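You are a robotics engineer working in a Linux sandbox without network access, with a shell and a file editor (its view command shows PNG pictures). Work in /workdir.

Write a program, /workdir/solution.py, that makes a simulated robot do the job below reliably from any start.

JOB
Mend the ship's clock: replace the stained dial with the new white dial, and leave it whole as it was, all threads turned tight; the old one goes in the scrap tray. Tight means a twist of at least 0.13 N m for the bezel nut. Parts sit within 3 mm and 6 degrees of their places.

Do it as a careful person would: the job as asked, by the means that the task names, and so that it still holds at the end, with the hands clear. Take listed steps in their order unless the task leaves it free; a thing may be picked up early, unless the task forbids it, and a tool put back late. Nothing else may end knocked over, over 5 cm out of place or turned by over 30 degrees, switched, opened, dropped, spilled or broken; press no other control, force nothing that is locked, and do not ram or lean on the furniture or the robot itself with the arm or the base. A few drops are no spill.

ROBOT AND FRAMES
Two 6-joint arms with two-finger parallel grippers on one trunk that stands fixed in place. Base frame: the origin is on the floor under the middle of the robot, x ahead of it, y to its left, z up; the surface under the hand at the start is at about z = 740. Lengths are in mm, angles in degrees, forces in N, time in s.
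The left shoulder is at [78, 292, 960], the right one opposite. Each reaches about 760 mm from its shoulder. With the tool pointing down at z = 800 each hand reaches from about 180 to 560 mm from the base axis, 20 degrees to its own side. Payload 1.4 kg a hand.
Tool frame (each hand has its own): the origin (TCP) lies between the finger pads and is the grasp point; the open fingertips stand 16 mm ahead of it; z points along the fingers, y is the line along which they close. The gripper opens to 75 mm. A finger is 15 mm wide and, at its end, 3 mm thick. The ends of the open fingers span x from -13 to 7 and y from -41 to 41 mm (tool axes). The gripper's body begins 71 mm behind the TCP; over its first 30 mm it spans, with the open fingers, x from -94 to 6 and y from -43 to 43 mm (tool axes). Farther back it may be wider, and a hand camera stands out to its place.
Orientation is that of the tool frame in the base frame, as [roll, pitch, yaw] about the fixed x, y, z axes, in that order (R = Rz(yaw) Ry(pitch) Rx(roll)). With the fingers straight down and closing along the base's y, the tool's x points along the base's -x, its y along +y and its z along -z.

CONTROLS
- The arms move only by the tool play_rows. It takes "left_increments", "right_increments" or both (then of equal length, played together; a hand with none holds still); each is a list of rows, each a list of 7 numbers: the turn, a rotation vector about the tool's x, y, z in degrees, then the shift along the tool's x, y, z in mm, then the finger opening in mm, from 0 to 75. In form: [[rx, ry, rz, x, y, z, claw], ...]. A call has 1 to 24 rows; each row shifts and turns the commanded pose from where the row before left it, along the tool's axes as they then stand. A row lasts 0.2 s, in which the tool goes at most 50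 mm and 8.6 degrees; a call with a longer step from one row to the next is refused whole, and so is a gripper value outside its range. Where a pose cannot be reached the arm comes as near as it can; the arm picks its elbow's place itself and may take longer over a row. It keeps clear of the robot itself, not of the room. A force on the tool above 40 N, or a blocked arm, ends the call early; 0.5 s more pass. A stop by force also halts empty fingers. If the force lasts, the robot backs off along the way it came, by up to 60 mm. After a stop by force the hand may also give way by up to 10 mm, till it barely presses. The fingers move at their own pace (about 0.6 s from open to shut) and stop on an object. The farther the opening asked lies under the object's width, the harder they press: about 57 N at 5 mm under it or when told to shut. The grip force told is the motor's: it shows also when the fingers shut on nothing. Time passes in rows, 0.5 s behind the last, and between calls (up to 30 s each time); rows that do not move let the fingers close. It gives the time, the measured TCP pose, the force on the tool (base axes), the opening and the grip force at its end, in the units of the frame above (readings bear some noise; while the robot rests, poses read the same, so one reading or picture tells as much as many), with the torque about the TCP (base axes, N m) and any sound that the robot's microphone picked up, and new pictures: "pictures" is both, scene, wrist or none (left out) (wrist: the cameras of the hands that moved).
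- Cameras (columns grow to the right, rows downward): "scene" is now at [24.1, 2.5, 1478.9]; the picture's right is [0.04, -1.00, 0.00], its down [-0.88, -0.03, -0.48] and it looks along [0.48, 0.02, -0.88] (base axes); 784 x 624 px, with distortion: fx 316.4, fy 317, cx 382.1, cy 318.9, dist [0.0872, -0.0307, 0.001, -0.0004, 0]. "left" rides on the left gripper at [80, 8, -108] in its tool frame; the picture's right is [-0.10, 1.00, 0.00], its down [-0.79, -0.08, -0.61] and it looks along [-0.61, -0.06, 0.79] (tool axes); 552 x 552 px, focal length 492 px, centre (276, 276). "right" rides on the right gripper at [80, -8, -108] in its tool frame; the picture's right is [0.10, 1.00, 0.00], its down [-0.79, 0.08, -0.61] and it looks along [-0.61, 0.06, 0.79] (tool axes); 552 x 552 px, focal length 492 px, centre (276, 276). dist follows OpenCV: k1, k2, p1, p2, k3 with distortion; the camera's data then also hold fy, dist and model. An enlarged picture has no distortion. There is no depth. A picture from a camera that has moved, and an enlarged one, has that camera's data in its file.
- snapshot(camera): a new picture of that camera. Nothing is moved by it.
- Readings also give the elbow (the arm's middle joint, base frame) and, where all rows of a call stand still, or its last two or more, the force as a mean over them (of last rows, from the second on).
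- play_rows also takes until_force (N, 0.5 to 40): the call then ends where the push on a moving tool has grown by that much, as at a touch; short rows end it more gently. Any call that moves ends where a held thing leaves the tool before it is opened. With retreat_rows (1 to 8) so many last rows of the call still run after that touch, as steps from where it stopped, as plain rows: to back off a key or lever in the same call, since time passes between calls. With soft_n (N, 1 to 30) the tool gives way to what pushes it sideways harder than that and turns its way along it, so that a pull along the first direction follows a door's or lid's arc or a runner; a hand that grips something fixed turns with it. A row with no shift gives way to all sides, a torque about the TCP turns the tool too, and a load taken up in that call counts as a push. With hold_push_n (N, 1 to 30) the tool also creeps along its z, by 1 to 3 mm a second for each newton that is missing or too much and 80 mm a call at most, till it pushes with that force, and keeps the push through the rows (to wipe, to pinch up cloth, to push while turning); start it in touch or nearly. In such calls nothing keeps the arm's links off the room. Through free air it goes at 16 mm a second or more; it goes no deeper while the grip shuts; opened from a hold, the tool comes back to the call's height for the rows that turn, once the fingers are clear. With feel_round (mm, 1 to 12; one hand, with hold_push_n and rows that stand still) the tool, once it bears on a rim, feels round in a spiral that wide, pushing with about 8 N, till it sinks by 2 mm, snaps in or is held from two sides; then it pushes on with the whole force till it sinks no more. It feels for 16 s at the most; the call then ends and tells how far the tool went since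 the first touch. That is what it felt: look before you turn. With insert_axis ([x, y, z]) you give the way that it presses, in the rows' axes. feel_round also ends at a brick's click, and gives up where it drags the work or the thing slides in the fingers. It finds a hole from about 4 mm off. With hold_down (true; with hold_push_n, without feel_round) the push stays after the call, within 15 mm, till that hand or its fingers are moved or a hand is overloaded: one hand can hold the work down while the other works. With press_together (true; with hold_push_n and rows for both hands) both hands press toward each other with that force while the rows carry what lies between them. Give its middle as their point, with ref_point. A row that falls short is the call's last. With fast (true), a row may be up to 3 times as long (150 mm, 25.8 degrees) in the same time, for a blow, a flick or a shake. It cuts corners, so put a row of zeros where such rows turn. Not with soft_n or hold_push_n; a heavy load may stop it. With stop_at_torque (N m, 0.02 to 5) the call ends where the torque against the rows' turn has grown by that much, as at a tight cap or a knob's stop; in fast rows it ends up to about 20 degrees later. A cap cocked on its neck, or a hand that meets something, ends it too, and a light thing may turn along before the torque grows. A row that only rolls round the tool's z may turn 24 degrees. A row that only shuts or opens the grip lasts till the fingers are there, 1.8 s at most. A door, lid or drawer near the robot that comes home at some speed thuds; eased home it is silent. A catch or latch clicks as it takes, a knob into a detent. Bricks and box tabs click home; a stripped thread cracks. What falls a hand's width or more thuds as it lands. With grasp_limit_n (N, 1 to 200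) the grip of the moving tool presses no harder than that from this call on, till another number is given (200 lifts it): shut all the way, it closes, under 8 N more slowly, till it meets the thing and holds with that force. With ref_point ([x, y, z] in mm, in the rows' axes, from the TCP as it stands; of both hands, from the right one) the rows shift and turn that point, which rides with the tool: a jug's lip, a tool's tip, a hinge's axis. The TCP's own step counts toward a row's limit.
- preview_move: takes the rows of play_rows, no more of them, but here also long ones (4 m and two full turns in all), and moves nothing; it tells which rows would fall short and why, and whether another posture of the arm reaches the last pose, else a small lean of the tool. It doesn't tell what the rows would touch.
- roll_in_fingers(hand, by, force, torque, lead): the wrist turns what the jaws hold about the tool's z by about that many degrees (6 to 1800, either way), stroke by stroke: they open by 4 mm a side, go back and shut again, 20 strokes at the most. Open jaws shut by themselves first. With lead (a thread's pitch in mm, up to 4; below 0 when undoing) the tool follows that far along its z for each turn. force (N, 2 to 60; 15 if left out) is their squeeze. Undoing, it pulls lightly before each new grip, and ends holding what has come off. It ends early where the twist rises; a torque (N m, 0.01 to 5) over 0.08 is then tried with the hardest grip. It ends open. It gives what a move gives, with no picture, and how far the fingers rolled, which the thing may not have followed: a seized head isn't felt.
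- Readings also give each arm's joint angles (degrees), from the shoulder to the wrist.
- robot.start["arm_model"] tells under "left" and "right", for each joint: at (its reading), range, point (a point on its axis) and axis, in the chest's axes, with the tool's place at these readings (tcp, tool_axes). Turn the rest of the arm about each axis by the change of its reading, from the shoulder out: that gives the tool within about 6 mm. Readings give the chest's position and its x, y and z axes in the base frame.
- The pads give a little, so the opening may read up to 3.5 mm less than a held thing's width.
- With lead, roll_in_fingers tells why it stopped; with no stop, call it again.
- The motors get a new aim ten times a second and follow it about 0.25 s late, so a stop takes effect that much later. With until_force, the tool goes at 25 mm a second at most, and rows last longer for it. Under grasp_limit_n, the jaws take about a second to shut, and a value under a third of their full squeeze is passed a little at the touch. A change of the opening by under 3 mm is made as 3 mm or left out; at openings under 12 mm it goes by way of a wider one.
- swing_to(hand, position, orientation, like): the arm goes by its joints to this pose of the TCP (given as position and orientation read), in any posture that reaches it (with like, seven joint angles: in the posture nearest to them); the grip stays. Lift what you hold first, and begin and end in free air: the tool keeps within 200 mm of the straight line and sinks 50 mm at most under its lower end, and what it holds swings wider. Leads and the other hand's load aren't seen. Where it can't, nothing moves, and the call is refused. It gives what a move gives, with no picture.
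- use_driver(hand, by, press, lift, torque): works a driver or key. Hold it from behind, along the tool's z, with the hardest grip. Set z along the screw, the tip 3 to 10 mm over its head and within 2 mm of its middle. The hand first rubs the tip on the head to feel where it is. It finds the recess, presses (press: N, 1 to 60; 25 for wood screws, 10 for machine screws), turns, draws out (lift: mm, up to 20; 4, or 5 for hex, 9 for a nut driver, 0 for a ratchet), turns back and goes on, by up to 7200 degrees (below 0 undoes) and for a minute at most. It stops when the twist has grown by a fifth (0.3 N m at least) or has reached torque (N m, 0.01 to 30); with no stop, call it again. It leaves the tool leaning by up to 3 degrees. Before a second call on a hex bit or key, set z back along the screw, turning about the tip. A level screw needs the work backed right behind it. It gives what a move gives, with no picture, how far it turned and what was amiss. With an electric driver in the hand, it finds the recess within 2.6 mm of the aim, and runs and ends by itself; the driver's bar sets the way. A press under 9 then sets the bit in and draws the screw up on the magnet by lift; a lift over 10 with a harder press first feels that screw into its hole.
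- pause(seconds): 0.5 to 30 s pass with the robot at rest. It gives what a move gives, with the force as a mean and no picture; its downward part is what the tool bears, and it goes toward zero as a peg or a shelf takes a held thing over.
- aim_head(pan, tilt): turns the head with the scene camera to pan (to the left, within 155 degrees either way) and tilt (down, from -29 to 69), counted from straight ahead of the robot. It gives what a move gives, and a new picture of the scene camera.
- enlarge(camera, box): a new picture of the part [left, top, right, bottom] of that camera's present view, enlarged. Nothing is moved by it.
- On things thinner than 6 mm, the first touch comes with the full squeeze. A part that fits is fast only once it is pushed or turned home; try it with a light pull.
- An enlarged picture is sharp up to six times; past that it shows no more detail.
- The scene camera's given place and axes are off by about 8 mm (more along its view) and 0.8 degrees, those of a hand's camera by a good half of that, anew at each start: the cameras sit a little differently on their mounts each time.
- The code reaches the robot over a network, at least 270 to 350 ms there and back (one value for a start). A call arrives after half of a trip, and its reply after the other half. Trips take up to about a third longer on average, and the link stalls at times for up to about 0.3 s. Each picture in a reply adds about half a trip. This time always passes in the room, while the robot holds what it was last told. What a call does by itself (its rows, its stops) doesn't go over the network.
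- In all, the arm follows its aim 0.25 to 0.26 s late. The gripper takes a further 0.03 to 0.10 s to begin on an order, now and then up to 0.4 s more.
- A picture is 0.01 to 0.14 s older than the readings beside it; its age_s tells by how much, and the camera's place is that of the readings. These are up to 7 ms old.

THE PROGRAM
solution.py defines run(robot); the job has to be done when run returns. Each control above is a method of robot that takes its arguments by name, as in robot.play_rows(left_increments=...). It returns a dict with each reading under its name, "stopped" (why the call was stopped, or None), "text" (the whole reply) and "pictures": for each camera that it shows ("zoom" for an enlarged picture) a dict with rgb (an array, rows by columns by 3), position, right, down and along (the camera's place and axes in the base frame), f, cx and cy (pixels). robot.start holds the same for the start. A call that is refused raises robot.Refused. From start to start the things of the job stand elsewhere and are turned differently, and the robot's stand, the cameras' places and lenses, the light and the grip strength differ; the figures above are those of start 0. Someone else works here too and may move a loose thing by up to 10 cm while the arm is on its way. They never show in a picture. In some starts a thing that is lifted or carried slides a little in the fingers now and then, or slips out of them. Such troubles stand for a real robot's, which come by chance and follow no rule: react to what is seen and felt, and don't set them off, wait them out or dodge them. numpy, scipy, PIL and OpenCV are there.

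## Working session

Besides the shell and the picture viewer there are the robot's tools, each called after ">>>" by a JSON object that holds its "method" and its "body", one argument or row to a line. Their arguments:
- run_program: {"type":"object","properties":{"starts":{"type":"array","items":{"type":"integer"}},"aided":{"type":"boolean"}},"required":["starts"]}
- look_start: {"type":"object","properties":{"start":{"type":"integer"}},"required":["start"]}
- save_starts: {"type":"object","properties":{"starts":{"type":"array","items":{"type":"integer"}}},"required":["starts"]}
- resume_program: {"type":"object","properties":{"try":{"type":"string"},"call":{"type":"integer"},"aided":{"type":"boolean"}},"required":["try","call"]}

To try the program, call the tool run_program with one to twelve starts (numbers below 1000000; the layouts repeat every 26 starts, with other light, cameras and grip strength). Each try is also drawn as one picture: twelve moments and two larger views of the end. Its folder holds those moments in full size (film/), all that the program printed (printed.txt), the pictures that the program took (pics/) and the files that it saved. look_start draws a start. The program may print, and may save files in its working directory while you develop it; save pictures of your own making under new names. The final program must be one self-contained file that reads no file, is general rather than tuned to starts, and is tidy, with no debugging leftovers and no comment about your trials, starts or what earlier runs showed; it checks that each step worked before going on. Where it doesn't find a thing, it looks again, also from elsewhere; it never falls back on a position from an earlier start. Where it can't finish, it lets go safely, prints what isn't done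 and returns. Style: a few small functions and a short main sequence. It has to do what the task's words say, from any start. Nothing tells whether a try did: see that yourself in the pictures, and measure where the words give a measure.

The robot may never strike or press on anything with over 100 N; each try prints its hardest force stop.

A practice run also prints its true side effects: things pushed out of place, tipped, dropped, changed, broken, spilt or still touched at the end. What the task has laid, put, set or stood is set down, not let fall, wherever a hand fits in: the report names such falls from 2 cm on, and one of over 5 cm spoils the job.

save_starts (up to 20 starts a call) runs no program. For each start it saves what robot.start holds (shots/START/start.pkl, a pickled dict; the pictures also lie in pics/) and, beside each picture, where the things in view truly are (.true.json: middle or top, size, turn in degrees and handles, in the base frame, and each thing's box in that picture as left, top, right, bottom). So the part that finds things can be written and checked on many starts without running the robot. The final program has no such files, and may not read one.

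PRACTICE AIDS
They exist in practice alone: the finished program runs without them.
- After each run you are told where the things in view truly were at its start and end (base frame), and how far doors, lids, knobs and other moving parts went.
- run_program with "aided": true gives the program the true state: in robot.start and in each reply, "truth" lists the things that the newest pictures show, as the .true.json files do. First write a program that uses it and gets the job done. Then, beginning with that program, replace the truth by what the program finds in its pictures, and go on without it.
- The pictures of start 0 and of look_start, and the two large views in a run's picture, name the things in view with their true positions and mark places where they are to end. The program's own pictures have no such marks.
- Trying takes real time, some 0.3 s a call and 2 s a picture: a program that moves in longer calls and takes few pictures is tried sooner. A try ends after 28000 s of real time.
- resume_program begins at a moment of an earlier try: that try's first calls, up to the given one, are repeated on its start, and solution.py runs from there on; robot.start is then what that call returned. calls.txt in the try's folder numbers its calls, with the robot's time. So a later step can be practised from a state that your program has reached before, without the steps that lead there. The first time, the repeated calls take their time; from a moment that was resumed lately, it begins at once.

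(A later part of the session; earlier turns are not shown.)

```bash
cd /workdir; cat src/d_arm.py src/e_table.py
```

```text
# ---------------------------------------------------------------- an arm

JOINTS = [0, 1, 3, 4, 5, 6]
PLAY = 0.15  # the first joint trails its motor by up to this angle
SAFE = TABLE + 140  # with the fingertips this high, they and their load clear everything
SHELF = (165, 868)  # the robot keeps its hands out of the space behind this x and under this z
BULK = np.array([(x, y, z) for y in (-46, 46) for x, z in [(7, 16), (7, -90), *np.linspace((-7, 0), (-94, -71), 15), (-7, 16)]]
                + [(90, 0, -75), (115, 0, -100)])


class Arm:
    """One arm, moved in true poses: its readings are corrected by joint offsets that come from pictures."""

    def __init__(self, robot, side):
        self.robot, self.side = robot, side
        model, chest = robot.start['arm_model'][side], frame(robot.start['chest position'])
        chest[:3, :3] = np.array(robot.start['chest axes']).T
        self.zero, self.limits = np.array(model['at'])[JOINTS], np.array(model['range'])[JOINTS]
        self.pivots = apply(chest, model['point'])[JOINTS]
        self.axes = np.array([chest[:3, :3] @ model['axis'][j] / norm(model['axis'][j]) for j in JOINTS])
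        self.tool = chest @ frame(model['tcp'], Rotation.from_matrix(np.array(model['tool_axes']).T).as_rotvec(degrees=True))
        self.base = self.pivots[0, :2]
        self.offset, self.way, self.lag, self.q, self.claw = np.zeros(6), np.zeros(6), 0.0, self.zero, 75.0
        self.heard = ''
        self.note(robot.start)
        self.aim, self.rows = self.read, []
        self.lens = View(robot.start['pictures'][side])
        self.mount = inv(self.read) @ self.lens.camera

    def forward(self, q):
        return self.chain(q)[0]

    def chain(self, q, point=(0, 0, 0)):
        """The tool's pose, and how a degree of each joint shifts a point in its frame (mm) and turns it (quarter degrees)."""
        T, axes, pivots = np.eye(4), [], []
        for axis, pivot, angle in zip(self.axes, self.pivots, q - self.zero):
            axes.append(T[:3, :3] @ axis)
            pivots.append(apply(T, pivot))
            step = frame(turn=axis * angle)
            step[:3, 3] = pivot - step[:3, :3] @ pivot
            T = T @ step
        T = T @ self.tool
        return T, np.vstack([np.radians(np.cross(axes, apply(T, point) - pivots)).T, 4 * np.array(axes).T])

    def outward(self, point):
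        return bearing(point[:2] - self.base)

    def inverse(self, T, q=None):
        """The joint angles for a pose, and how far they miss it."""
        if q is None:
            q = np.array([self.outward(T[:, 3]) * self.axes[0, 2], 35, 85, 55, 90, 0])
            q[5] = wrap(heading_of(T) - heading_of(self.forward(q))) * np.sign(self.axes[5, 2])
        for _ in range(20):
            now, J = self.chain(q)
            miss = np.r_[T[:3, 3] - now[:3, 3], 4 * unframe(T @ inv(now))[3:]]
            if norm(miss) < 0.01:
                break
            step = np.linalg.solve(J.T @ J + 0.01 * np.eye(6), J.T @ miss)
            q = q + step * min(1, 15 / abs(step).max())
        return q, norm(miss)

    def room(self, T):
        """What is left at this pose, in degrees to a joint's end or mm to the robot's shelf; below 0 it is out of reach."""
        if norm(T[:2, 3] - self.base) > 640:
            return -99
        q, miss = self.inverse(T)
        q = q - self.offset
        shelf = (apply(self.forward(q), BULK)[:, [0, 2]] - SHELF).max(1).min()
        return -miss if miss > 0.5 else min((q - self.limits[:, 0]).min(), (self.limits[:, 1] - q).min(), q[2] - 28, shelf)

    def note(self, reply):
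        self.reply, self.width = reply, reply[self.side + '_width']
        self.heard += ''.join(line for line in reply['text'].splitlines() if line.startswith('heard'))
        turn = Rotation.from_euler('xyz', reply[self.side + '_orientation'], degrees=True)
        self.read = frame(reply[self.side + '_position'], turn.as_rotvec(degrees=True))
        q = self.inverse(self.read, np.array(reply[self.side + '_joint angles'])[JOINTS])[0]
        self.lag, self.q = np.clip(self.lag + self.q[0] - q[0], -PLAY, PLAY), q

    def pose(self, change=0):
        return self.forward(self.q + self.offset + [self.lag, 0, 0, 0, 0, 0] + change)

    def aimed(self):
        return self.inverse(self.aim)[0]

    def queue(self, q1, shares, straight=True):
        """Add rows from the present aim to these joint angles, one for each share of the way."""
        q0, a, b = self.aimed(), self.aim[:3, 3], self.forward(q1)[:3, 3]
        for share in shares:
            T = self.forward(q0 + (q1 - q0) * share)
            if straight:
                T[:3, 3] = a + (b - a) * share
            step = unframe(inv(self.aim) @ T).tolist()
            self.rows.append([*step[3:], *step[:3], float(self.claw)])
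            self.aim = T
        self.way = np.where(abs(q1 - q0) > 0.04, np.sign(q1 - q0), self.way)

    def toward(self, T, speed=40.0, turn=8.0, straight=True):
        """Add rows to a true pose, of at most speed mm and turn degrees each."""
        q0, q1 = self.aimed(), self.inverse(T)[0] - self.offset
        poses = [self.forward(q0 + (q1 - q0) * k / 4) for k in range(5)]
        steps = np.array([unframe(inv(a) @ b) for a, b in zip(poses, poses[1:])])
        count = int(4 * max(norm(steps[:, :3], axis=1).max() / speed, norm(steps[:, 3:], axis=1).max() / turn)) + 1
        self.queue(q1, np.arange(1, count + 1) / count, straight)

    def along(self, poses, lead=0):
        """Add a row for each true pose, with the joints aimed off it by lead."""
        for T in poses:
            self.queue(self.inverse(T)[0] - self.offset + lead, [1])

    def rub(self):
        """Add rows in which the wrist leads the fingertips round in a shrinking spiral."""
        q = self.aimed()
        for k, size in enumerate([*np.linspace(1.6, 0.5, 22), 0]):
            self.queue(q + np.r_[0, 0, 0, polar(size, 50 * k), size * np.sin(1.4 * k)], [1])

    def wait(self, count=1, claw=None):
        self.claw = self.claw if claw is None else claw
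        self.rows += [[0, 0, 0, 0, 0, 0, float(self.claw)]] * count

    def play(self, **options):
        """Play the rows that have been added; tells whether they all ran."""
        rows, self.rows = self.rows, []
        for first in range(0, len(rows), 24):
            self.note(self.robot.play_rows(**{self.side + '_increments': rows[first:first + 24]}, **options))
            if self.reply['stopped'] or 'out of reach' in self.reply['text']:
                self.aim = self.read
                return False
        return True

    def go(self, **options):
        if not self.play(**options):
            raise Trouble(self.reply['stopped'] or 'a pose was out of reach')

    def move(self, T, speed=25.0):
        self.toward(T, speed)
        self.wait()
        self.go()

    def slide(self, height):
        """Move the aim straight up or down, slowly."""
        self.queue(self.inverse(up(height) @ self.aim)[0], [0.3, 0.7, 1, 1])
        self.go()

    def aloft(self, T):
        """T raised to the safe height, and drawn in as far as the arm's reach asks."""
        T = up(max(0, SAFE - apply(T, (0, 0, TIP))[2])) @ T
        inward = flat(*polar(-8, self.outward(T[:, 3])), 0)
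        return next((far for far in (np.linalg.matrix_power(inward, k) @ T for k in range(16)) if self.room(far) > 2), T)

    def travel(self, T):
        """Up, across and down to T."""
        self.toward(self.aloft(self.forward(self.aimed() + self.offset)), 30)
        self.toward(self.aloft(T), straight=False)
        self.move(T, 30)

    def ease(self, T, point=(0, 0, TIP)):
        """A short, slow step that brings a point of the tool to its place at T.

        Friction would swallow the order of a big joint that turns back, so these only go on as they last went.
        """
        now, J = self.pose(), self.chain(self.q + self.offset, point)[1]
        miss = np.r_[apply(T, point) - apply(now, point), 4 * unframe(T @ inv(now))[3:]]
        weight = np.array([5, 5, 1, 0.4, 0.4, 0.6])
        way = self.way * [1, 1, 1, 1, 0, 0] * (norm(miss[:2]) < 5)
        bounds = np.where(way > 0, 0, -np.inf), np.where(way < 0, 0, np.inf)
        step = lsq_linear(J * weight[:, None], miss * weight, bounds, 'bvls').x
        self.queue(self.aimed() + step, np.sin(np.radians([18, 36, 54, 72, 90])))
        self.go()

    def grip(self, claw, **options):
        self.wait(2, claw)
        self.go(**options)
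        return self.width

    def look(self, point=None, size=0):
        """A new picture; with a point, an enlarged one of size mm around it."""
        if point is None:
            view = View(self.robot.snapshot(camera=self.side)['pictures'][self.side])
        else:
            point, full = apply(inv(self.pose() @ self.mount), point), len(self.lens.rgb)
            side = int(np.clip(max(size, 70) * self.lens.f / point[2], full / 5, full))
            left, top = np.clip(self.lens.pixels(point) - side / 2, 0, full - side).astype(int).tolist()
            view = View(self.robot.enlarge(camera=self.side, box=[left, top, left + side, top + side])['pictures']['zoom'])
        margin = int(2 + 2 * view.f / self.lens.f)
        for sign in (-1, 1):
            for hull in FINGER_HULLS:
                view.cover(apply(inv(self.mount), (hull + [0, self.width / 2, 0]) * [1, sign, 1]), margin)
        view.cover(apply(inv(self.mount), PALM), margin)
        return view

    def find_mount(self):
        """Measure how the camera sits on the hand from the outline of the fingers."""
        view = View(self.robot.snapshot(camera=self.side)['pictures'][self.side])
        given = inv(view.camera) @ self.read
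        quality, x = locate(view, fingers(self.width), lambda x: frame(x[:3], x[3:]) @ given, [6, 6, 8, 0.4, 0.4, 0.4], 12,
                            [(0, 0, z) for z in range(-16, 17, 4)], 2)
        self.mount = inv(frame(x[:3], x[3:]) @ given)
        return quality

    def sight(self, view, shape, place, loose=(0.3, 0.2), drift=0.3, span=6, variants=((),), tries=1):
        """Fit a thing that lies level near place (give or take loose: mm, degrees), and the joint offsets with it."""
        def moved(x):
            return place @ flat(x[1], x[2], 0, x[0])
        quality, x = locate(view, shape, lambda x: inv(self.pose(x[3:]) @ self.mount) @ moved(x),
                            [loose[1], loose[0], loose[0]] + [drift] * 6, span, variants, tries)
        if quality < 0.6:
            return None
        self.offset = self.offset + x[3:]
        return moved(x)

    def find(self, view, shape, guess, loose, span, turns=(0,), heights=(0,)):
        """Fit a thing near guess, give or take loose: mm sideways, mm in height, degrees of tilt and degrees of turn."""
        def moved(x):
            return guess @ flat(*x[1:4], x[0]) @ frame(turn=(*x[4:], 0))
        eye = inv(self.pose() @ self.mount)
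        quality, x = locate(view, shape, lambda x: eye @ moved(x), np.array(loose)[[3, 0, 0, 1, 2, 2]], span,
                            [(turn, 0, 0, z) for turn in turns for z in heights], 4)
        return moved(x) if quality > 0.55 else None


# ---------------------------------------------------------------- the table, as the scene camera sees it

CELL = 2.0
PLAN = np.stack(np.meshgrid(np.arange(150, 850, CELL), np.arange(-450, 600, CELL), TABLE, indexing='ij'), -1)[:, :, 0]
WOOD, WHITE, RED = (0.8, 0.38), (0.34, -0.1), (1.65, 0.42)  # tints, counted from the mat's


def near(pose, radius):
    return norm(PLAN[..., :2] - pose[:2, 3], axis=2) < radius


def margin_of(mask):
    return CELL * cv2.distanceTransform(np.pad(mask, 1).astype(np.uint8), cv2.DIST_L2, 5)[1:-1, 1:-1]


def blobs(mask):
    """The convex hull, as a mask, of each patch of a mask; the largest first."""
    outlines = cv2.findContours(mask.astype(np.uint8), cv2.RETR_EXTERNAL, cv2.CHAIN_APPROX_SIMPLE)[0]
    for hull in sorted(map(cv2.convexHull, outlines), key=cv2.contourArea, reverse=True)[:30]:
        yield cv2.fillConvexPoly(np.zeros(mask.shape, np.uint8), hull, 1) > 0


class Survey:
    """A plan of the table's colours."""

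    def __init__(self, robot, correction):
        self.view = View(robot.enlarge(camera='scene', box=[162, 160, 622, 500])['pictures']['zoom'])
        self.eye = inv(correction @ self.view.camera)
        uv = self.view.pixels(apply(self.eye, PLAN)).astype(np.float32)
        colour = cv2.remap(self.view.colour, uv, None, cv2.INTER_LINEAR, borderMode=cv2.BORDER_REPLICATE)
        tint = colour - np.median(colour[colour[..., 1] < np.percentile(colour[..., 1], 10) + 0.15], 0)
        self.mat, wood, self.red, grey = (norm(tint[..., 1:] - shade, axis=2) < width
                                          for shade, width in (((0, 0), 0.19), (WOOD, 0.17), (RED, 0.6), (WHITE, 0.15)))
        self.white = grey & (tint[..., 0] > 0)
        self.things = cv2.morphologyEx((~self.mat & ~wood).astype(np.uint8), cv2.MORPH_OPEN, np.ones((4, 4))) > 0
        self.area = next(blobs(self.mat))
        self.brass = self.area & (tint[..., 2] > 0.2) & ~self.red & ~wood
        leaflets = [blob for blob in blobs(self.white & ~self.area) if blob.sum() * CELL ** 2 > 15000]
        self.leaflets = sum(leaflets, np.zeros_like(self.mat))
        self.slope = TABLE + 3 * (margin_of(self.leaflets) - margin_of(~self.leaflets) + 10)

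    def disc(self, mask, radius, clear):
        """The place on the table where a mask best fills a disc, and leaves a band empty from clear on."""
        off = CELL * np.hypot(*np.ogrid[-70:71, -70:71])
        inner, band = off < radius, (off > clear) & (off < clear + 15)
        score = cv2.filter2D(mask.astype(np.float32), -1, inner / inner.sum() - band / band.sum(), borderType=cv2.BORDER_CONSTANT)
        if score.max() < 0.25:
            raise Trouble('a thing is not in sight')
        return flat(*PLAN[score > 0.97 * score.max()].mean(0))

    def find(self, shape, guess, turns, span):
        def moved(x):
            return guess @ flat(x[1], x[2], 0, x[0])
        return moved(locate(self.view, shape, lambda x: self.eye @ moved(x), [200, 50, 50], span, [(t,) for t in turns], 3)[1])

    def blueness(self, points):
        col, row = self.view.pixels(apply(self.eye, points)).round().astype(int).T
        return -self.view.colour[row, col, 2].mean()

    def hits_leaflet(self, points):
        cells = np.clip((points[:, :2] - PLAN[0, 0, :2]) / CELL, 0, np.array(self.mat.shape) - 1).astype(int)
        return (self.slope[tuple(cells.T)] > points[:, 2]).any()
```

```bash
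cd /workdir; cat src/f_job.py src/g_nut.py src/h_main.py
```

```text
# ---------------------------------------------------------------- the parts

PITCH, THREAD = 0.8, 5.0  # of a stud; above its thread it ends in a plain tip


class Part:
    """A loose thing. Its pose is None while it sits at home in the clock."""

    def __init__(self, name, shape, size, turns=(0,), home=None, rise=0, width=0, grips=(), marks=((0, 0, 0),), slack=2.0):
        self.name, self.shape, self.size, self.turns, self.home = name, shape, size, turns, home
        self.rise = rise  # this far over its home it meets the studs or the arbor
        self.width, self.opening = width, width + 11
        self.places = grips  # for the fingertips: x, y, z, heading
        self.marks, self.slack = np.array(marks), slack  # it is down when these points are within slack of their height
        self.out = 0.0  # a nut stands this far up its thread
        self.pose = self.arm = self.held = None

    def grips(self, lean):
        return [tips_at((x, y, z + lean / 12), heading, lean) for x, y, z, heading in self.places]

    def gripped(self):
        return self.arm is not None and abs(self.arm.width - self.width) < min(3, 0.6 * self.width)


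def make_parts():
    by_rim = [(*polar(46.5, a), 3.5, a + side) for a in range(0, 360, 10) if abs(a - 90) > 15 for side in (-90, 90)]
    by_wall = [(*polar(56.7, a + side * off), 26, a + side * (off + 90)) for a in POST_ANGLES for side in (-1, 1) for off in (30, 45)]
    by_hub, by_knurl = [(0, 0, 2.5, a) for a in (0, 180)], [(0, 0, 4, a) for a in range(0, 360, 20)]
    round_rim, blade = [(*polar(48, a), 0) for a in range(0, 360, 90)], [(0, 0, 0), (25, 0, 0)]
    return ([Part(name, DIAL, 52, [0], up(44), 18, 3, by_rim, round_rim) for name in ('stained dial', 'white dial')]
            + [Part('hour hand', HOUR, 30, range(-180, 180, 15), flat(0, 0, 47, 145), 15, 12, by_hub, blade, 4.5),
               Part('minute hand', MINUTE, 41, range(-180, 180, 10), flat(0, 0, 56, 30), 6, 12, by_hub, blade, 3.5),
               Part('bezel', BEZEL, 80, range(-60, 60, 8), up(44), 16, 6.5, by_wall, round_rim, 3)]
            + [Part('bezel nut', NUT, 10, [0], flat(*post, 76), 5, 19, by_knurl) for post in POSTS])


LEANS = (0, 8, 16, 24, 32)


class Bench:
    """The clock, its parts and the tray, and the ways to handle them."""

    def __init__(self, robot):
        self.robot, self.arms = robot, [Arm(robot, side) for side in ('left', 'right')]
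        self.parts, self.tray = make_parts(), Part('scrap tray', TRAY, 105, range(-45, 45, 8))
        self.old, self.new, self.hour, self.minute, self.bezel, *self.nuts = self.parts
        self.clock = self.table = self.berth = self.clutter = None
        self.correction = np.eye(4)  # of the scene camera's place

    # ------------------------------------------------------------ knowing where things are

    def pose(self, part):
        return self.clock @ up(part.out) @ part.home if part.pose is None else part.pose

    def outline(self):
        return sum((part.shape.placed(up(part.out) @ part.home) for part in self.parts if part.pose is None), CASE)

    def loose(self, but=None):
        return [part for part in (*self.parts, self.tray) if part.pose is not None and part is not but]

    def nearest(self, pose):
        return sorted(self.arms, key=lambda arm: norm(arm.base - pose[:2, 3]))

    def retire(self, but=None):
        """Take the arms out of the way."""
        for arm in self.arms:
            rest = tips_at((280, 370 * np.sign(arm.base[1]), 975), 0)
            if arm is not but and norm(arm.pose()[:3, 3] - rest[:3, 3]) > 40:
                arm.travel(rest)

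    def survey(self):
        self.retire()
        self.table = Survey(self.robot, self.correction)
        return self.table

    def begin(self, pan, tilt):
        """Find the things, and fit each arm to the clock."""
        self.retire()
        self.robot.aim_head(pan=pan, tilt=tilt)
        self.correction, self.new.pose = np.eye(4), np.eye(4)
        table = self.survey()
        clock = table.find(self.outline(), table.disc(table.brass, 80, 120), range(0, 360, 8), 45)
        blades = np.vstack([apply(hand.home, np.linspace((8, 0, 1), (28, 0, 1))) for hand in (self.hour, self.minute)])
        self.clock = max((clock @ flat(0, 0, 0, a) for a in (0, 120, 240)), key=lambda T: table.blueness(apply(T, blades)))
        for arm, loose in zip(self.nearest(clock), ((8, 2), (0.5, 0.3))):
            self.meet(arm, loose)
        self.correction = frame(self.clock[:3, 3] - clock[:3, 3])
        table = self.survey()
        self.tray.pose = table.find(TRAY, table.disc(table.red, 65, 110), range(0, 90, 10), 20)
        self.new.pose = table.find(DIAL, table.disc(table.white & ~table.leaflets, 40, 56), [0], 15)
        self.clutter = (margin_of(~table.things) < 10) & ~near(self.tray.pose, 120) & ~near(self.new.pose, 70)
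        self.berth = self.plan(self.bezel, self.spots(self.bezel))

    def meet(self, arm, loose):
        """Look at the clock from above, however far off the arm's readings are."""
        self.retire(arm)
        out, wrist = arm.outward(self.clock[:, 3]), [(0,) * 6 + (i, j, k) for i in (-3, 0, 3) for j in (-3, 0, 3) for k in (-3, 3)]
        for turn in (0, 30, -30):
            arm.claw = 75
            arm.travel(arm.aloft(tips_at((*(self.clock[:2, 3] - polar(60, out + turn)), SAFE), out + turn, 5)))
            if arm.find_mount() > 0.8:
                clock = arm.sight(arm.look(), self.outline(), self.clock, loose, 2, 45, wrist, 4)
                if clock is not None:
                    self.clock = clock
                    return
        raise Trouble('the clock is not in sight')

    def watch(self, arm, past=None):
        """Look at the clock, maybe past a loose part."""
        view, shape = arm.look(), self.outline()
        if past:
            shape = shape.behind(past.shape.placed(inv(self.clock) @ past.pose))
        clock = arm.sight(view, shape, self.clock)
        if clock is None:
            clock = arm.sight(view, shape, self.clock, (20, 20), 0.3, 30, [(a,) for a in range(-25, 26, 5)], 3)
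        if clock is None:
            raise Trouble('the clock is not in its place')
        self.clock = clock

    def view_of(self, arm, part, guess, span):
        """A picture of what lies near guess, in which other nuts are covered."""
        view = arm.look(apply(guess, part.shape.middle), 2.2 * (part.size + span))
        for nut in self.nuts:
            rim = apply(inv(arm.pose() @ arm.mount) @ self.pose(nut), NUT.edges[:, :3])
            if nut is not part and rim[:, 2].min() > 50:
                view.cover(rim, 8)
        return view

    def found(self, arm, part, view, pose, widest):
        """Take note of a fitted pose; the new dial's turn is read from its face."""
        if part is self.new:
            pose = pose @ flat(0, 0, 0, dial_turn(view, inv(arm.pose() @ arm.mount) @ pose, widest))
        part.pose = pose

    def spy(self, arm, part, span):
        """Look at a thing that lies on the table."""
        guess = flat(*part.pose[:2, 3], TABLE, yaw_of(part.pose))
        view, turns = self.view_of(arm, part, guess, span), part.turns if span > 10 else [0]
        pose = arm.find(view, part.shape, guess, (span, 6, 1, 60), span, turns, (-5, 0, 5, 10) if len(turns) == 1 else (-3, 4))
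        if pose is None:
            raise Trouble(f'the {part.name} is not in its place')
        self.found(arm, part, view, pose, 180 if span > 10 else 10)

    def gauge(self, arm, part):
        """Look at a part that lies in the clock; tells how far it is off its home, or None if it is not there."""
        home = self.clock @ part.home
        view = self.view_of(arm, part, home, 8)
        pose = arm.find(view, part.shape, home, (1, 4, 1.5, 20), 4, heights=(0, 3, 6, 9))
        if pose is None or norm(pose[:2, 3] - home[:2, 3]) > 4:
            return None
        self.found(arm, part, view, pose, 20)
        off = norm(apply(part.pose, part.marks) - apply(home, part.marks), axis=1).max()
        part.pose, part.out = None, float(np.clip(pose[2, 3] - home[2, 3], 0, THREAD)) if part in self.nuts else 0.0
        return off

    def inspect(self, part):
        """Look at how a part sits in the fingers."""
        arm = part.arm
        guess = arm.pose() @ part.held
        view = self.view_of(arm, part, guess, 8)
        pose = arm.find(view, part.shape, guess, (2, 1.5, 4 if part.size > 45 else 1.5, 6), 6, heights=(0, -3, 3))
        if pose is None or not part.gripped():
            raise Trouble(f'the {part.name} is not in the fingers')
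        self.found(arm, part, view, pose, 20)
        part.held = inv(arm.pose()) @ part.pose

    def visit(self, part, place):
        """Look for a thing near a place, from above; tells whether it is there."""
        load = next((other for other in self.parts if other.arm), None)
        arm, last = load.arm if load else self.nearest(place)[0], part.pose
        out = arm.outward(place[:, 3])
        tool = arm.aloft(tips_at((*(place[:2, 3] - polar(40, out)), SAFE), out, 10) @ frame((0, 1.3 * load.held[1, 3] if load else 0, 0)))
        if arm.room(tool) < 1 or self.table.hits_leaflet(apply(tool, hand_points(75))):
            return False
        self.retire(arm)
        arm.claw = 0 if load else 75
        arm.travel(tool)
        part.pose = flat(*place[:3, 3], yaw_of(last))
        try:
            self.spy(arm, part, 45)
        except Trouble:
            part.pose = last
        return part.pose is not last

    def strays(self, part):
        """The places near a lost part where the scene camera sees something unknown."""
        known = sum((near(other.pose, other.size + 12) for other in self.loose(part)), self.clutter | near(self.clock, 85))
        places = [flat(*PLAN[blob].mean(0)) for blob in blobs(self.survey().things & ~known & near(part.pose, 300))]
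        yield from sorted(places, key=lambda place: norm(place[:2, 3] - part.pose[:2, 3]))[:4]

    def in_clock(self, part):
        """Look for a part at its home; tells whether it is there."""
        arm = self.nearest(self.clock)[0]
        self.meet(arm, (3, 3))
        arm.travel(arm.aloft(tips_at(apply(self.clock @ part.home, (0, 0, 0)), arm.outward(self.clock[:, 3]), 5)))
        self.watch(arm)
        return self.gauge(arm, part) is not None

    def seek(self, part):
        """Find a thing: where it last was, in the clock, where the scene camera sees something, or round about."""
        last = part.pose = self.pose(part)
        if self.in_clock(part) if norm(last[:2, 3] - self.clock[:2, 3]) < 85 else self.visit(part, last):
            return
        round_about = [frame((*polar(radius, a), 0)) @ last for radius in (80, 150) for a in range(0, 360, 4800 // radius)]
        if not any(self.visit(part, place) for places in (self.strays(part), round_about) for place in places):
            raise Trouble(f'the {part.name} is lost')

    # ------------------------------------------------------------ planning

    def obstacles(self, part):
        others = [other.shape.placed(self.pose(other)) for other in (*self.parts, self.tray) if other is not part]
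        return sum(others, CASE.placed(self.clock))

    def allows(self, arm, part, tool, spare):
        """Whether the arm can bring its hand to this pose from above, with something to spare."""
        points = apply(tool, hand_points(part.opening))
        return (not self.obstacles(part).holds(points, 1.5 + spare / 4).any() and not self.table.hits_leaflet(points)
                and min(arm.room(tool), arm.room(up(part.rise + 20) @ tool)) > spare)

    def plan(self, part, goals):
        """An arm, a grip and one of goals(arm, grip), such that it can take the part from where it is to there."""
        start = self.pose(part)
        for spare in (12, 3):
            for lean in LEANS:
                options = [(arm, grip) for arm in self.arms for grip in part.grips(lean)]
                for arm, grip in sorted(options, key=lambda option: strain(option[0], start @ option[1])):
                    if self.allows(arm, part, start @ grip, spare):
                        for goal in goals(arm, grip):
                            if self.allows(arm, part, goal @ grip, spare):
                                return arm, grip, goal
        return None

    def destination(self, part, goals):
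        """One of the goals that suits the grip in which a part is held."""
        arm, grip = part.arm, inv(part.held)
        for spare in (12, 1):
            for goal in goals(arm, grip):
                if self.allows(arm, part, goal @ grip, spare):
                    return goal
        raise Trouble(f'there is no place for the {part.name}')

    def spots(self, part):
        """Goals on the free mat near the clock. The bezel's berth is kept free."""
        taken = [(self.clock, 82)] + [(other.pose, min(other.size, 80)) for other in self.loose(part)]
        if self.berth and self.bezel.pose is None and part is not self.bezel:
            taken.append((self.berth[2], 90))
        things = self.table.things & ~near(self.pose(part), part.size + 20 if part.pose is not None else 0)
        room = margin_of((PLAN[..., 0] > 170) & ~sum((near(*circle) for circle in taken), things))[::4, ::4] - part.size
        fits = (room > min(6, 68 - part.size)) & (margin_of(self.table.area)[::4, ::4] > 25)
        places = PLAN[::4, ::4][fits]
        costs = norm(places[:, :2] - self.clock[:2, 3], axis=1) + 12 * np.maximum(0, 30 - room[fits])

        def goals(arm, grip):
            reach, tried = norm(places[:, :2] - arm.base, axis=1), []
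            for place in places[np.argsort(costs + 5 * np.maximum(0, abs(reach - 360) - 80))]:
                if len(tried) < 8 and all(norm(place - other) > 35 for other in tried):
                    tried.append(place)
                    for goal in turned(flat(*place), arm, grip):
                        edges = apply(goal, part.shape.edges[:, :3])
                        if edges[:, 0].min() > 175 and not self.obstacles(part).holds(edges, 8).any():
                            yield goal
        return goals

    # ------------------------------------------------------------ handling

    def take(self, arm, part, grip):
        """Close the fingers on a part."""
        self.retire(arm)
        arm.claw = part.opening
        arm.travel(up(part.rise + 20) @ self.pose(part) @ grip)
        for span, heights in ((25, (14,)), (5, (6, 0))):
            self.watch(arm) if part.pose is None else self.spy(arm, part, span)
            for height in heights:
                arm.ease(up(height) @ self.pose(part) @ grip)
        if part is self.hour and part.pose is None:
            arm.slide(-8)
        arm.grip(0)
        part.arm, part.held = arm, inv(arm.pose()) @ self.pose(part)
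        part.held[1, 3] = inv(grip)[1, 3]
        if not part.gripped():
            raise Trouble(f'the fingers have missed the {part.name}')

    def lift(self, part):
        """Draw a part up, never with the clock's weight. A tight hour hand is prised up: the fingertips rock on the dial."""
        arm, start = part.arm, part.arm.pose()
        for rock in (0, 5, 10, 15, 0):
            gained = arm.pose()[2, 3] - start[2, 3]
            if gained > part.rise + 4:
                part.pose = arm.pose() @ part.held
                return
            if part is self.hour and rock and gained < 3:
                arm.along(up(12) @ start @ frame((7, 0, TIP), (0, -rock * share, 0)) @ frame((-7, 0, -TIP))
                          for share in (0, 0.3, 0.6, 1, 1, 0.5, 0))
            arm.move(up(gained + 22) @ start, 5)
        raise Trouble(f'the {part.name} does not come up')

    def release(self, part):
        """Take the pressure off, open and rise."""
        arm = part.arm
        part.pose = arm.pose() @ part.held
        arm.toward(up(-1) @ arm.pose(), 12)
        arm.wait(2)
        arm.grip(part.opening)
        part.arm = None
        arm.move(up(20) @ arm.pose(), 8)

    def set_down(self, part, goal):
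        part.arm.toward(up(12) @ goal @ inv(part.held), 8)
        part.arm.move(up(-10) @ goal @ inv(part.held), 3)
        self.release(part)

    def lay(self, part, goal):
        """Carry a part to goal and set it down there."""
        arm = part.arm
        arm.travel(up(30) @ goal @ inv(part.held))
        self.inspect(part)
        self.set_down(part, goal)
        self.spy(arm, part, 8)

    def height(self, part):
        """How far a held part stands over its home, at the most."""
        return (apply(inv(self.clock @ part.home) @ part.arm.pose() @ part.held, part.marks) - part.marks)[:, 2].max() - part.out

    def hover(self, part, goal):
        """Bring a held part over the studs or the arbor, and line it up with goal (clock frame)."""
        arm = part.arm
        arm.travel(self.clock @ up(part.rise + 20) @ goal @ inv(part.held))
        for gaps in ((10,), (6, 3)):
            self.inspect(part)
            self.watch(arm, part)
            for gap in gaps:
                arm.ease(self.clock @ up(part.rise + gap) @ goal @ inv(part.held), part.held[:3, 3])

    def lower(self, part, goal):
        """Let a hovering part down in short steps. Where it stands on an edge, it is rubbed round till it drops."""
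        arm = part.arm
        lead, shift, stalled = arm.aimed() - arm.q, np.zeros(3), False
        for _ in range(16):
            before = self.height(part)
            arm.along((self.clock @ frame(shift) @ up(before - depth) @ goal @ inv(part.held) for depth in (2, 4.5, 7, 7)), lead)
            if stalled:
                arm.rub()
            arm.go()
            rubbed, stalled = stalled, before - self.height(part) < 4
            if stalled:
                self.inspect(part)
                self.watch(arm, part)
                if self.height(part) < part.slack:
                    return
            if rubbed and stalled:
                shift[:2] += 0.7 * (goal - inv(self.clock) @ part.pose)[:2, 3]
        raise Trouble(f'the {part.name} does not go home')

    def press(self, part):
        """Push a clock hand on till it snaps."""
        arm = part.arm
        for _ in range(10):
            if 'snap' in arm.heard:
                return
            if arm.reply[arm.side + '_force'][2] < 32:
                arm.slide(-8)
        raise Trouble(f'the {part.name} does not snap on')

    def seat(self, part, goal):
        """Set a held part into the clock, at goal in its frame."""
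        arm = part.arm
        arm.heard = ''
        self.hover(part, goal)
        self.lower(part, goal)
        if part in (self.hour, self.minute):
            self.press(part)
        self.release(part)
        self.watch(arm, part)
        off = self.gauge(arm, part)
        if off is None or (off > 2.5 and part not in self.nuts):
            raise Trouble(f'the {part.name} does not sit right')

    def carry(self, part, goals):
        """Take a part up, with a grip that suits one of the goals."""
        plan = self.plan(part, goals)
        if plan is None:
            raise Trouble(f'no grip serves for the {part.name}')
        self.take(plan[0], part, plan[1])
        self.lift(part)
        self.inspect(part)

    def let_go(self):
        """Set down what is held, and take the hands up out of the work."""
        for part in self.parts:
            if part.gripped():
                try:
                    if part.pose is None or self.height(part) < part.rise + 10:
                        self.lift(part)
                    goal = self.destination(part, self.spots(part))
                    part.arm.travel(up(30) @ goal @ inv(part.held))
                    self.set_down(part, goal)
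                except Trouble:
                    pass
            if part.arm:
                part.pose, part.arm = part.arm.pose() @ part.held, None
        for arm in self.arms:
            if arm.pose()[2, 3] < SAFE:
                arm.toward(arm.pose(), 12)
                arm.wait(2)
                arm.wait(3, max(arm.claw, min(75, arm.width + 11)))
                arm.toward(up(25) @ arm.pose(), 8)
                arm.play(grasp_limit_n=200)


def strain(arm, tool):
    """How awkward a pose is for an arm."""
    return abs(wrap(heading_of(tool) - arm.outward(tool[:, 3]))) + max(0, norm(tool[:2, 3] - arm.base) - 400)


def turned(place, arm, grip):
    """The poses at a place in which a grip faces more or less outward from the arm."""
    return [flat(*place[:3, 3], arm.outward(place[:, 3]) + roll - heading_of(grip)) for roll in (0, 30, -30, 60, -60, 88, -88)]


# ---------------------------------------------------------------- the nuts

HOLD = 6.0  # the fingertips are aimed this far over the foot of a nut that they turn


class Thread:
    """A nut on its stud, and the strokes of the hand that turns it. Way 1 undoes it, way -1 does it up."""

    def __init__(self, bench, nut):
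        self.bench, self.nut = bench, nut
        place, best = bench.clock @ nut.home, 30
        for lean in (0, 6, 10, 15, 20, 26):
            for arm in sorted(bench.arms, key=lambda arm: abs(norm(arm.base - place[:2, 3]) - 330)):
                run = []
                for heading in arm.outward(place[:, 3]) + np.arange(-112, 113, 4) if 228 - 3 * lean > best else ():
                    tool = tips_at(apply(place, (0, 0, HOLD)), heading, lean)
                    run = run + [heading] if bench.allows(arm, nut, tool, 2) else []
                    if 4 * len(run) - 3 * lean > best:
                        best, self.arm, self.lean, self.ends = 4 * len(run) - 3 * lean, arm, lean, (run[0], run[-1])
        if best == 30:
            raise Trouble('a nut is out of reach')
        self.span = self.ends[1] - self.ends[0]

    def tool(self, heading, height=0):
        point = apply(self.bench.clock @ self.nut.home, (0, 0, self.nut.out + HOLD + height))
        return tips_at(point, heading, self.lean)

    def arc(self, way, step=23, height=0):
        headings = np.linspace(*self.ends[::way], int(self.span / step) + 2)[1:]
        self.arm.along(self.tool(heading, height) for heading in headings)

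    def turn(self, way, step=23, height=0):
        self.arm.wait(1, 0)
        self.nut.out = float(np.clip(self.nut.out + way * PITCH * self.span / 360, 0, THREAD))
        self.arc(way, step, height)
        self.arm.wait()

    def back(self, way):
        self.arm.wait(1, self.nut.opening)
        self.arc(-way)

    def approach(self, heading):
        bench, arm = self.bench, self.arm
        bench.retire(arm)
        arm.claw = self.nut.opening
        arm.travel(self.tool(heading, 28))
        for heights in ((14,), (6, 0)):
            bench.watch(arm)
            for height in heights:
                arm.ease(self.tool(heading, height))

    def comes_off(self, heading):
        """Pull lightly at the gripped nut."""
        arm = self.arm
        arm.go(fast=True)
        before = arm.pose()
        arm.along(self.tool(heading, height) for height in (5, 10, 13, 13))
        arm.go()
        if arm.pose()[2, 3] - before[2, 3] > 4:
            self.nut.arm, self.nut.held = arm, inv(before) @ self.bench.pose(self.nut)
            return True
        arm.along([self.tool(heading)])
        return False

    def undo(self):
        arm = self.arm
        self.approach(self.ends[0])
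        for count in range(int(360 * 12 / self.span)):
            self.turn(1)
            if self.nut.out == THREAD and self.comes_off(self.ends[1]):
                return
            self.back(1)
            arm.go(fast=True)
            if count % 4 == 0:
                self.bench.watch(arm)
        raise Trouble('a nut does not come off')

    def do_up(self):
        arm, nut = self.arm, self.nut
        self.approach(self.ends[1])
        for count in range(int(360 * 12 / self.span)):
            self.turn(-1, height=-4 if nut.out > THREAD - 1 else 0)
            self.back(-1)
            if not arm.play(fast=True, grasp_limit_n=30, stop_at_torque=0.14) and self.tighten():
                return self.verify()
            if count % 4 == 0:
                self.bench.watch(arm)
        raise Trouble('a nut does not come tight')

    def rewind(self):
        """Open, and turn back from wherever a stroke has stopped."""
        arm, (last, first) = self.arm, self.ends
        arm.wait(1, self.nut.opening)
        here = last + (heading_of(arm.pose()) - last + 20) % 360 - 20
        arm.along(self.tool(heading) for heading in np.linspace(here, first, 11))
        arm.go(fast=True, grasp_limit_n=200)

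    def tighten(self):
        """Take a fresh grip and turn slowly; tells whether the nut has come tight."""
        arm, (last, first) = self.arm, self.ends
        self.rewind()
        arm.grip(0)
        arm.along(self.tool(heading) for heading in np.arange(first, max(last, first - 110), -5))
        tight = not arm.play(stop_at_torque=0.25) and 'torque' in arm.reply['stopped']
        self.rewind()
        return tight

    def verify(self):
        """See that the tight nut is down on the bezel."""
        bench, arm, nut = self.bench, self.arm, self.nut
        arm.move(up(25) @ arm.pose(), 8)
        nut.out = 0.0
        bench.watch(arm)
        if bench.gauge(arm, nut) is None or nut.out > 2:
            raise Trouble('a nut is not down on the bezel')
        nut.out = 0.0


# ---------------------------------------------------------------- the steps of the job

def put_aside(bench, part):
    bench.carry(part, bench.spots(part))
    bench.lay(part, bench.destination(part, bench.spots(part)))


def unscrew(bench, nut):
    if nut.pose is None:
        Thread(bench, nut).undo()
        bench.lift(nut)
        bench.inspect(nut)
        bench.lay(nut, bench.destination(nut, bench.spots(nut)))


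def take_off(bench, part):
    if part.pose is None:
        put_aside(bench, part)


def scrap(bench, dial):
    def goals(arm, grip):
        return turned(up(4) @ bench.tray.pose, arm, grip)
    fetch(bench, dial, goals)
    bench.seek(bench.tray)
    bench.lay(dial, bench.destination(dial, goals))
    bench.seek(bench.tray)
    if abs((inv(bench.tray.pose) @ dial.pose)[:2, 3]).max() > 24:
        raise Trouble('the stained dial is not in the tray')


def fetch(bench, part, goals):
    """Take a part up for one of the goals; if no grip serves, by way of another place on the mat."""
    if not bench.plan(part, goals):
        put_aside(bench, part)
    bench.carry(part, goals)


def install(bench, part):
    if part is bench.new and part.pose is not None:
        bench.seek(part)
    fetch(bench, part, lambda arm, grip: [bench.clock @ part.home])
    bench.seat(part, part.home)


def screw_on(bench, nut):
    def goals(arm, grip):
        return turned(bench.clock @ up(THREAD) @ nut.home, arm, grip)
    if nut.pose is not None:
        nut.out = THREAD
        fetch(bench, nut, goals)
        bench.seat(nut, inv(bench.clock) @ bench.destination(nut, goals))
    Thread(bench, nut).do_up()


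def attempt(bench, step, part):
    """Do a step. After a mishap, set down what is held, find the part and try again."""
    for count in range(6):
        try:
            if count:
                bench.let_go()
                bench.seek(part)
            return step(bench, part)
        except (Trouble, bench.robot.Refused) as trouble:
            print(f'{step.__name__}: {trouble}')
    raise Trouble(f'{step.__name__} has failed for the {part.name}')


def look_round(bench):
    for pan, tilt in ((0, 55), (8, 58), (-8, 52)):
        try:
            return bench.begin(pan, tilt)
        except Trouble as trouble:
            print(f'look_round: {trouble}')
    raise Trouble('the things of the job were not found')


def job(bench):
    return ([(unscrew, nut) for nut in bench.nuts] + [(take_off, part) for part in (bench.bezel, bench.minute, bench.hour)]
            + [(scrap, bench.old)] + [(install, part) for part in (bench.new, bench.hour, bench.minute, bench.bezel)]
            + [(screw_on, nut) for nut in bench.nuts])


def run(robot):
    bench = Bench(robot)
    steps = job(bench)
    try:
        look_round(bench)
        while steps:
            attempt(bench, *steps[0])
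            del steps[0]
        print('The clock is mended.')
    except Trouble as trouble:
        print(f'{trouble}. Not done:', ', '.join(f'{step.__name__} ({part.name})' for step, part in steps))
        bench.let_go()
    bench.retire()
```

```bash
cd /workdir; cat dev/tail.py dev/x0.py dev/x2.py build.sh lg.sh; ls dev runs
```

```text
# ======== dev harness
import pickle, time, os
np.set_printoptions(precision=2, suppress=True, linewidth=170)
FITS = []
import builtins
LOGF = open('log.txt', 'w')
def print(*a, **k):
    k.pop('flush', 0); builtins.print(*a, **k, file=LOGF, flush=True)
class Rec:
    def __init__(s, robot, replay=None, upto=0):
        s.robot = robot; s.log = []; s.Refused = robot.Refused; s.old = []; s.n = 0
        s.start = robot.start
        if replay:
            s.start, old = pickle.load(open('/workdir/runs/%s/log.pkl' % replay, 'rb'))[:2]
            s.old = old[:upto]
        s.truth = s.start.get('truth'); s.t = 0
    def __getattr__(s, name):
        def f(**k):
            s.n += 1
            if s.n <= len(s.old):
                n0, k0, r0 = s.old[s.n-1]
                assert n0 == name, (s.n, n0, name)
                s.log.append((n0, k0, r0)); r = dict(r0)
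                r['pictures'] = {c: dict(p, rgb=cv2.imdecode(p['rgb'], 1)) for c, p in r0['pictures'].items()}
                if s.n == len(s.old): print('---- live from here')
            else:
                try: r = getattr(s.robot, name)(**k); r0 = dict(r)
                except s.Refused as e: print('   [%d REFUSED] %s' % (s.n, e)); s.n -= 1; raise
                r0['pictures'] = {c: dict(p, rgb=cv2.imencode('.png', p['rgb'])[1]) for c, p in r['pictures'].items()}
                s.log.append((name, k, r0))
            s.truth = r.get('truth', s.truth); s.t = r.get('time_s', s.t)
            extra = [l for l in r['text'].split('\n') if not l.startswith(('time_s', 'left_', 'right_', 'chest', 'head', 'left joints', 'right joints')) and 'times; it has' not in l and l.strip() and l != 'taken']
            if extra: print('   [%d %s]' % (s.n, name), ' | '.join(extra)[:400])
            return r
        return f
    def save(s):
        pickle.dump((s.start, s.log, FITS), open('log.pkl', 'wb'))
    def true(s, *names):
        return [(x['name'], [int(v) for v in x['centre']], int(x['yaw']), x['tilt']) for x in (s.truth or []) if 'centre' in x and any(n in x['name'] for n in names)]
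REC = None
_locate = locate
def locate(view, shape, pose, sigma, span, *a, **k):
    q, x = _locate(view, shape, pose, sigma, span, *a, **k)
    T = pose(x); E = shape.seen(T); uv = view.project(T, E)[0]
    FITS.append(dict(n=REC.n, q=q, x=x, T=T, T0=pose(0*x), uv=uv.astype(np.float32), ok=view.shows(uv), free=cv2.imencode('.png', view.free)[1], sigma=sigma, span=span))
    print('      fit@%d q=%.2f n=%d' % (REC.n, q, view.shows(uv).sum()), x)
    return q, x
T00 = time.time()
def say(*a): print('[%d %.0fs %.0fr]' % (REC.n, REC.t, time.time()-T00), *a, flush=True)
def st(arm, tag=''):
    P = arm.pose(); r = arm.reply; h = arm.side
    say(tag, 'tip', apply(P, (0, 0, TIP)) - (0, 0, TABLE), 'head %.1f' % heading_of(P), 'z', np.degrees(P[:2, 2]), 'aim-read', arm.aim[:3, 3]-arm.read[:3, 3], 'F', r.get(h+'_mean force', r[h+'_force']), 'T', r[h+'_wrist_torque'], 'w', arm.width, r[h+'_grip_force'])
def run(robot):
    global REC
    REC = Rec(robot, *globals().get('REPLAY', ()))
    import traceback
    try: main(REC)
    except Exception:
        print(traceback.format_exc()); builtins.print(traceback.format_exc()[-300:])
    finally:
        say('end'); REC.save(); builtins.print('calls', REC.n, 'sim', REC.t, 'real', int(time.time()-T00))
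def begin(robot):
    left, right = Arm(robot, 'left'), Arm(robot, 'right')
    T = robot.start['truth']
    c = np.mean([x['centre'] for x in T if x['name'] == 'bezel nut'], 0)
    clock = flat(c[0], c[1], TABLE, T[0]['yaw'])
    right.move(tips_at((280, -330, 960), 0))
    whole = CASE + BEZEL.raised(44) + DIAL.raised(44)
    for k in range(3): whole = whole + on_post(NUT, k, 76)
    a = bearing(c[:2]-left.base)
    left.move(tips_at((*(c[:2]-polar(70, a)), TABLE+150), a))
    v = left.look(); free = v.free.copy(); left.find_mount(v)
    v = left.look()
    clock = left.sight(v, whole, clock, (1, .5), 2, 35, [(0,0,0,0,0,0,i,j,k) for i in (-3,0,3) for j in (-3,0,3) for k in (-3,3)], 4)
    left.move(tips_at((*(c[:2]-polar(35, a)), TABLE+110), a))
    clock = left.sight(left.look(), whole, clock)
    say(left.offset, unframe(clock))
    return left, right, clock, whole, a

LAY = {(380, 77): 0, (487, 65): 1, (390, 77): 2, (390, 44): 3, (324, -9): 4, (368, -29): 5, (273, 100): 6, (362, -40): 7, (373, 98): 8, (407, 48): 9, (367, 73): 10, (319, 55): 11, (440, 74): 12, (452, 47): 13, (269, 45): 14, (321, 9): 15, (494, 72): 16, (489, 79): 17, (434, 115): 18, (399, 22): 19, (435, 73): 20, (452, 8): 21, (370, 48): 22, (353, 31): 23, (351, 113): 24, (381, -36): 25}
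def layout(robot):
    c = robot.start['truth'][0]['centre']; return LAY[min(LAY, key=lambda k: abs(k[0]-c[0])+abs(k[1]-c[1]))]
def tr(*n): say(REC.true(*n))
def rel(part):
    return unframe(inv(B.clock @ up(part.out) @ part.home) @ part.arm.pose() @ part.held)
def trace(cls, *names):
    for name in names:
        def wrapf(f, name=name):
            def g(self, *a, **k):
                r = f(self, *a, **k)
                part = next((x for x in a if isinstance(x, Part)), getattr(self, 'nut', None))
                arm = next((x for x in a if isinstance(x, Arm)), None) or getattr(self, 'arm', None) or (part and part.arm)
                tag = name + ' ' + (part.name if part else '') + (' -> %s' % r if name in ('gauge', 'visit', 'tighten', 'comes_off') else '')
                if part and part.arm: tag += ' rel%s h=%.1f' % (rel(part), B.height(part))
                st(arm, tag) if arm else say(tag)
                return r
            return g
        setattr(cls, name, wrapf(getattr(cls, name)))
trace(Bench, 'take', 'lift', 'release', 'hover', 'lower', 'press', 'gauge', 'visit')
trace(Thread, 'approach', 'comes_off', 'tighten')
_play = Arm.play
def play(self, **k):
    import sys
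    n = len(self.rows); ok = _play(self, **k); f = sys._getframe(2); caller = f.f_code.co_name
    if caller == 'slide': f = sys._getframe(3); caller = f.f_code.co_name
    if caller in ('lower', 'press'): p = f.f_locals['part']; say('  %s rows %d' % (caller, n), rel(p), 'h=%.1f' % B.height(p), 'F', self.reply[self.side+'_force'])
    elif k.get('stop_at_torque') or k.get('fast'): say('  stroke', ok, apply(self.pose(), (0, 0, TIP))-(0, 0, TABLE), '%.0f' % heading_of(self.pose()), self.width, self.reply['stopped'] or '')
    return ok
Arm.play = play
def state(b):
    return dict(parts=[(p.pose, p.out) for p in (*b.parts, b.tray)], b={k: getattr(b, k) for k in ('clock', 'correction', 'clutter')},
                arms=[{k: v for k, v in vars(a).items() if k not in ('robot', 'lens', 'reply')} for a in b.arms], berth=b.berth and b.berth[2],
                table={k: v for k, v in vars(b.table).items() if k != 'view'})
_attempt = attempt; STEP = 0; STATES = {}
def attempt(b, step, part):
    global STEP
    STATES[REC.n] = (STEP, state(b)); pickle.dump(STATES, open('states.pkl', 'wb'))
    say('STEP', STEP, step.__name__, part.name); _attempt(b, step, part); STEP += 1
    say('DONE', [x for x in REC.true(part.name, 'case')], unframe(b.pose(part)))
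def main(robot):
    global B, STEP
    if 'RESUME' in globals():
        run_, n = RESUME; now = robot.start; robot.start = pickle.load(open('/workdir/runs/%s/log.pkl' % run_, 'rb'))[0]; robot.n0 = n
        b = B = Bench(robot); STEP, S = pickle.load(open('/workdir/runs/%s/states.pkl' % run_, 'rb'))[n]
        for p, (p.pose, p.out) in zip((*b.parts, b.tray), S['parts']): pass
        vars(b).update(S['b']); b.berth = (0, 0, S['berth']) if S['berth'] is not None else None
        for a, d in zip(b.arms, S['arms']): vars(a).update(d)
        b.table = Survey.__new__(Survey); vars(b.table).update(S['table'])
    else:
        b = B = Bench(robot); look_round(b); say('begun', unframe(b.clock), [a.offset for a in b.arms]); tr('case', 'white')
    try:
        for step, part in job(b)[STEP:]: attempt(b, step, part)
        say('ALL DONE'); builtins.print('ALL DONE')
    except Trouble as e: say('GAVE UP', e); builtins.print('GAVE UP', e); b.let_go()
    b.retire()
#!/bin/bash
cat src/[a-y]_*.py dev/tail.py "$@" > solution.py
#!/bin/bash
# lg.sh run from to [fits]
awk -v a=$2 -v b=$3 'match($0,/^ *\[([0-9]+) /){n=substr($0,RSTART,RLENGTH); gsub(/[^0-9]/,"",n); n+=0} match($0,/fit@[0-9]+/){n=substr($0,RSTART+4,RLENGTH-4)+0} n>=a && n<=b' runs/$1/log.txt | { if [ -z "$4" ]; then grep -v 'fit@'; else cat; fi; } | grep -v '  stroke' | sed -E 's/ +/ /g; s/\[ /[/g; s/ [0-9]+s [0-9]+r\]/]/; s/ T \[[^]]*\]//; s/; the commanded pose.*//' | cut -c1-${W:-200}
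dev:
base0.py
bias.py
e1.py
e2.py
e3.py
fake.py
fing0.py
fing1.py
fing2.py
fingm.py
geo1.py
joints.py
kin.py
kin1.py
lib.py
offline.py
refit.py
roll.py
slides.py
t1.py
tail.py
vis.py
w1.py
x0.py
x1.py
x2.py
x3.py

runs:
002_start1
004_start13
005_start13
006_start13
007_start13
008_start22
009_start15
009_start23
009_start4
010_start23
011_start23
012_start0
012_start10
012_start11
012_start14
012_start15
012_start2
012_start22
012_start23
012_start24
012_start4
012_start6
012_start8
013_start1
013_start13
013_start16
013_start17
013_start18
013_start20
013_start21
013_start3
013_start5
013_start6
013_start7
013_start9
014_start0
014_start10
014_start11
014_start12
014_start14
014_start19
014_start2
014_start22
014_start4
014_start8
015_start1
015_start10
015_start21
015_start23
015_start3
015_start4
016_start0
016_start10
016_start22
016_start23
016_start27
016_start29
016_start30
016_start33
016_start35
016_start39
016_start42
016_start8
017_start0
017_start11
017_start22
017_start23
017_start3
017_start8
018_start0
018_start11
018_start16
018_start3
018_start6
018_start8
019_start0
019_start11
019_start3
020_start0
020_start11
020_start16
020_start3
020_start6
020_start8
```

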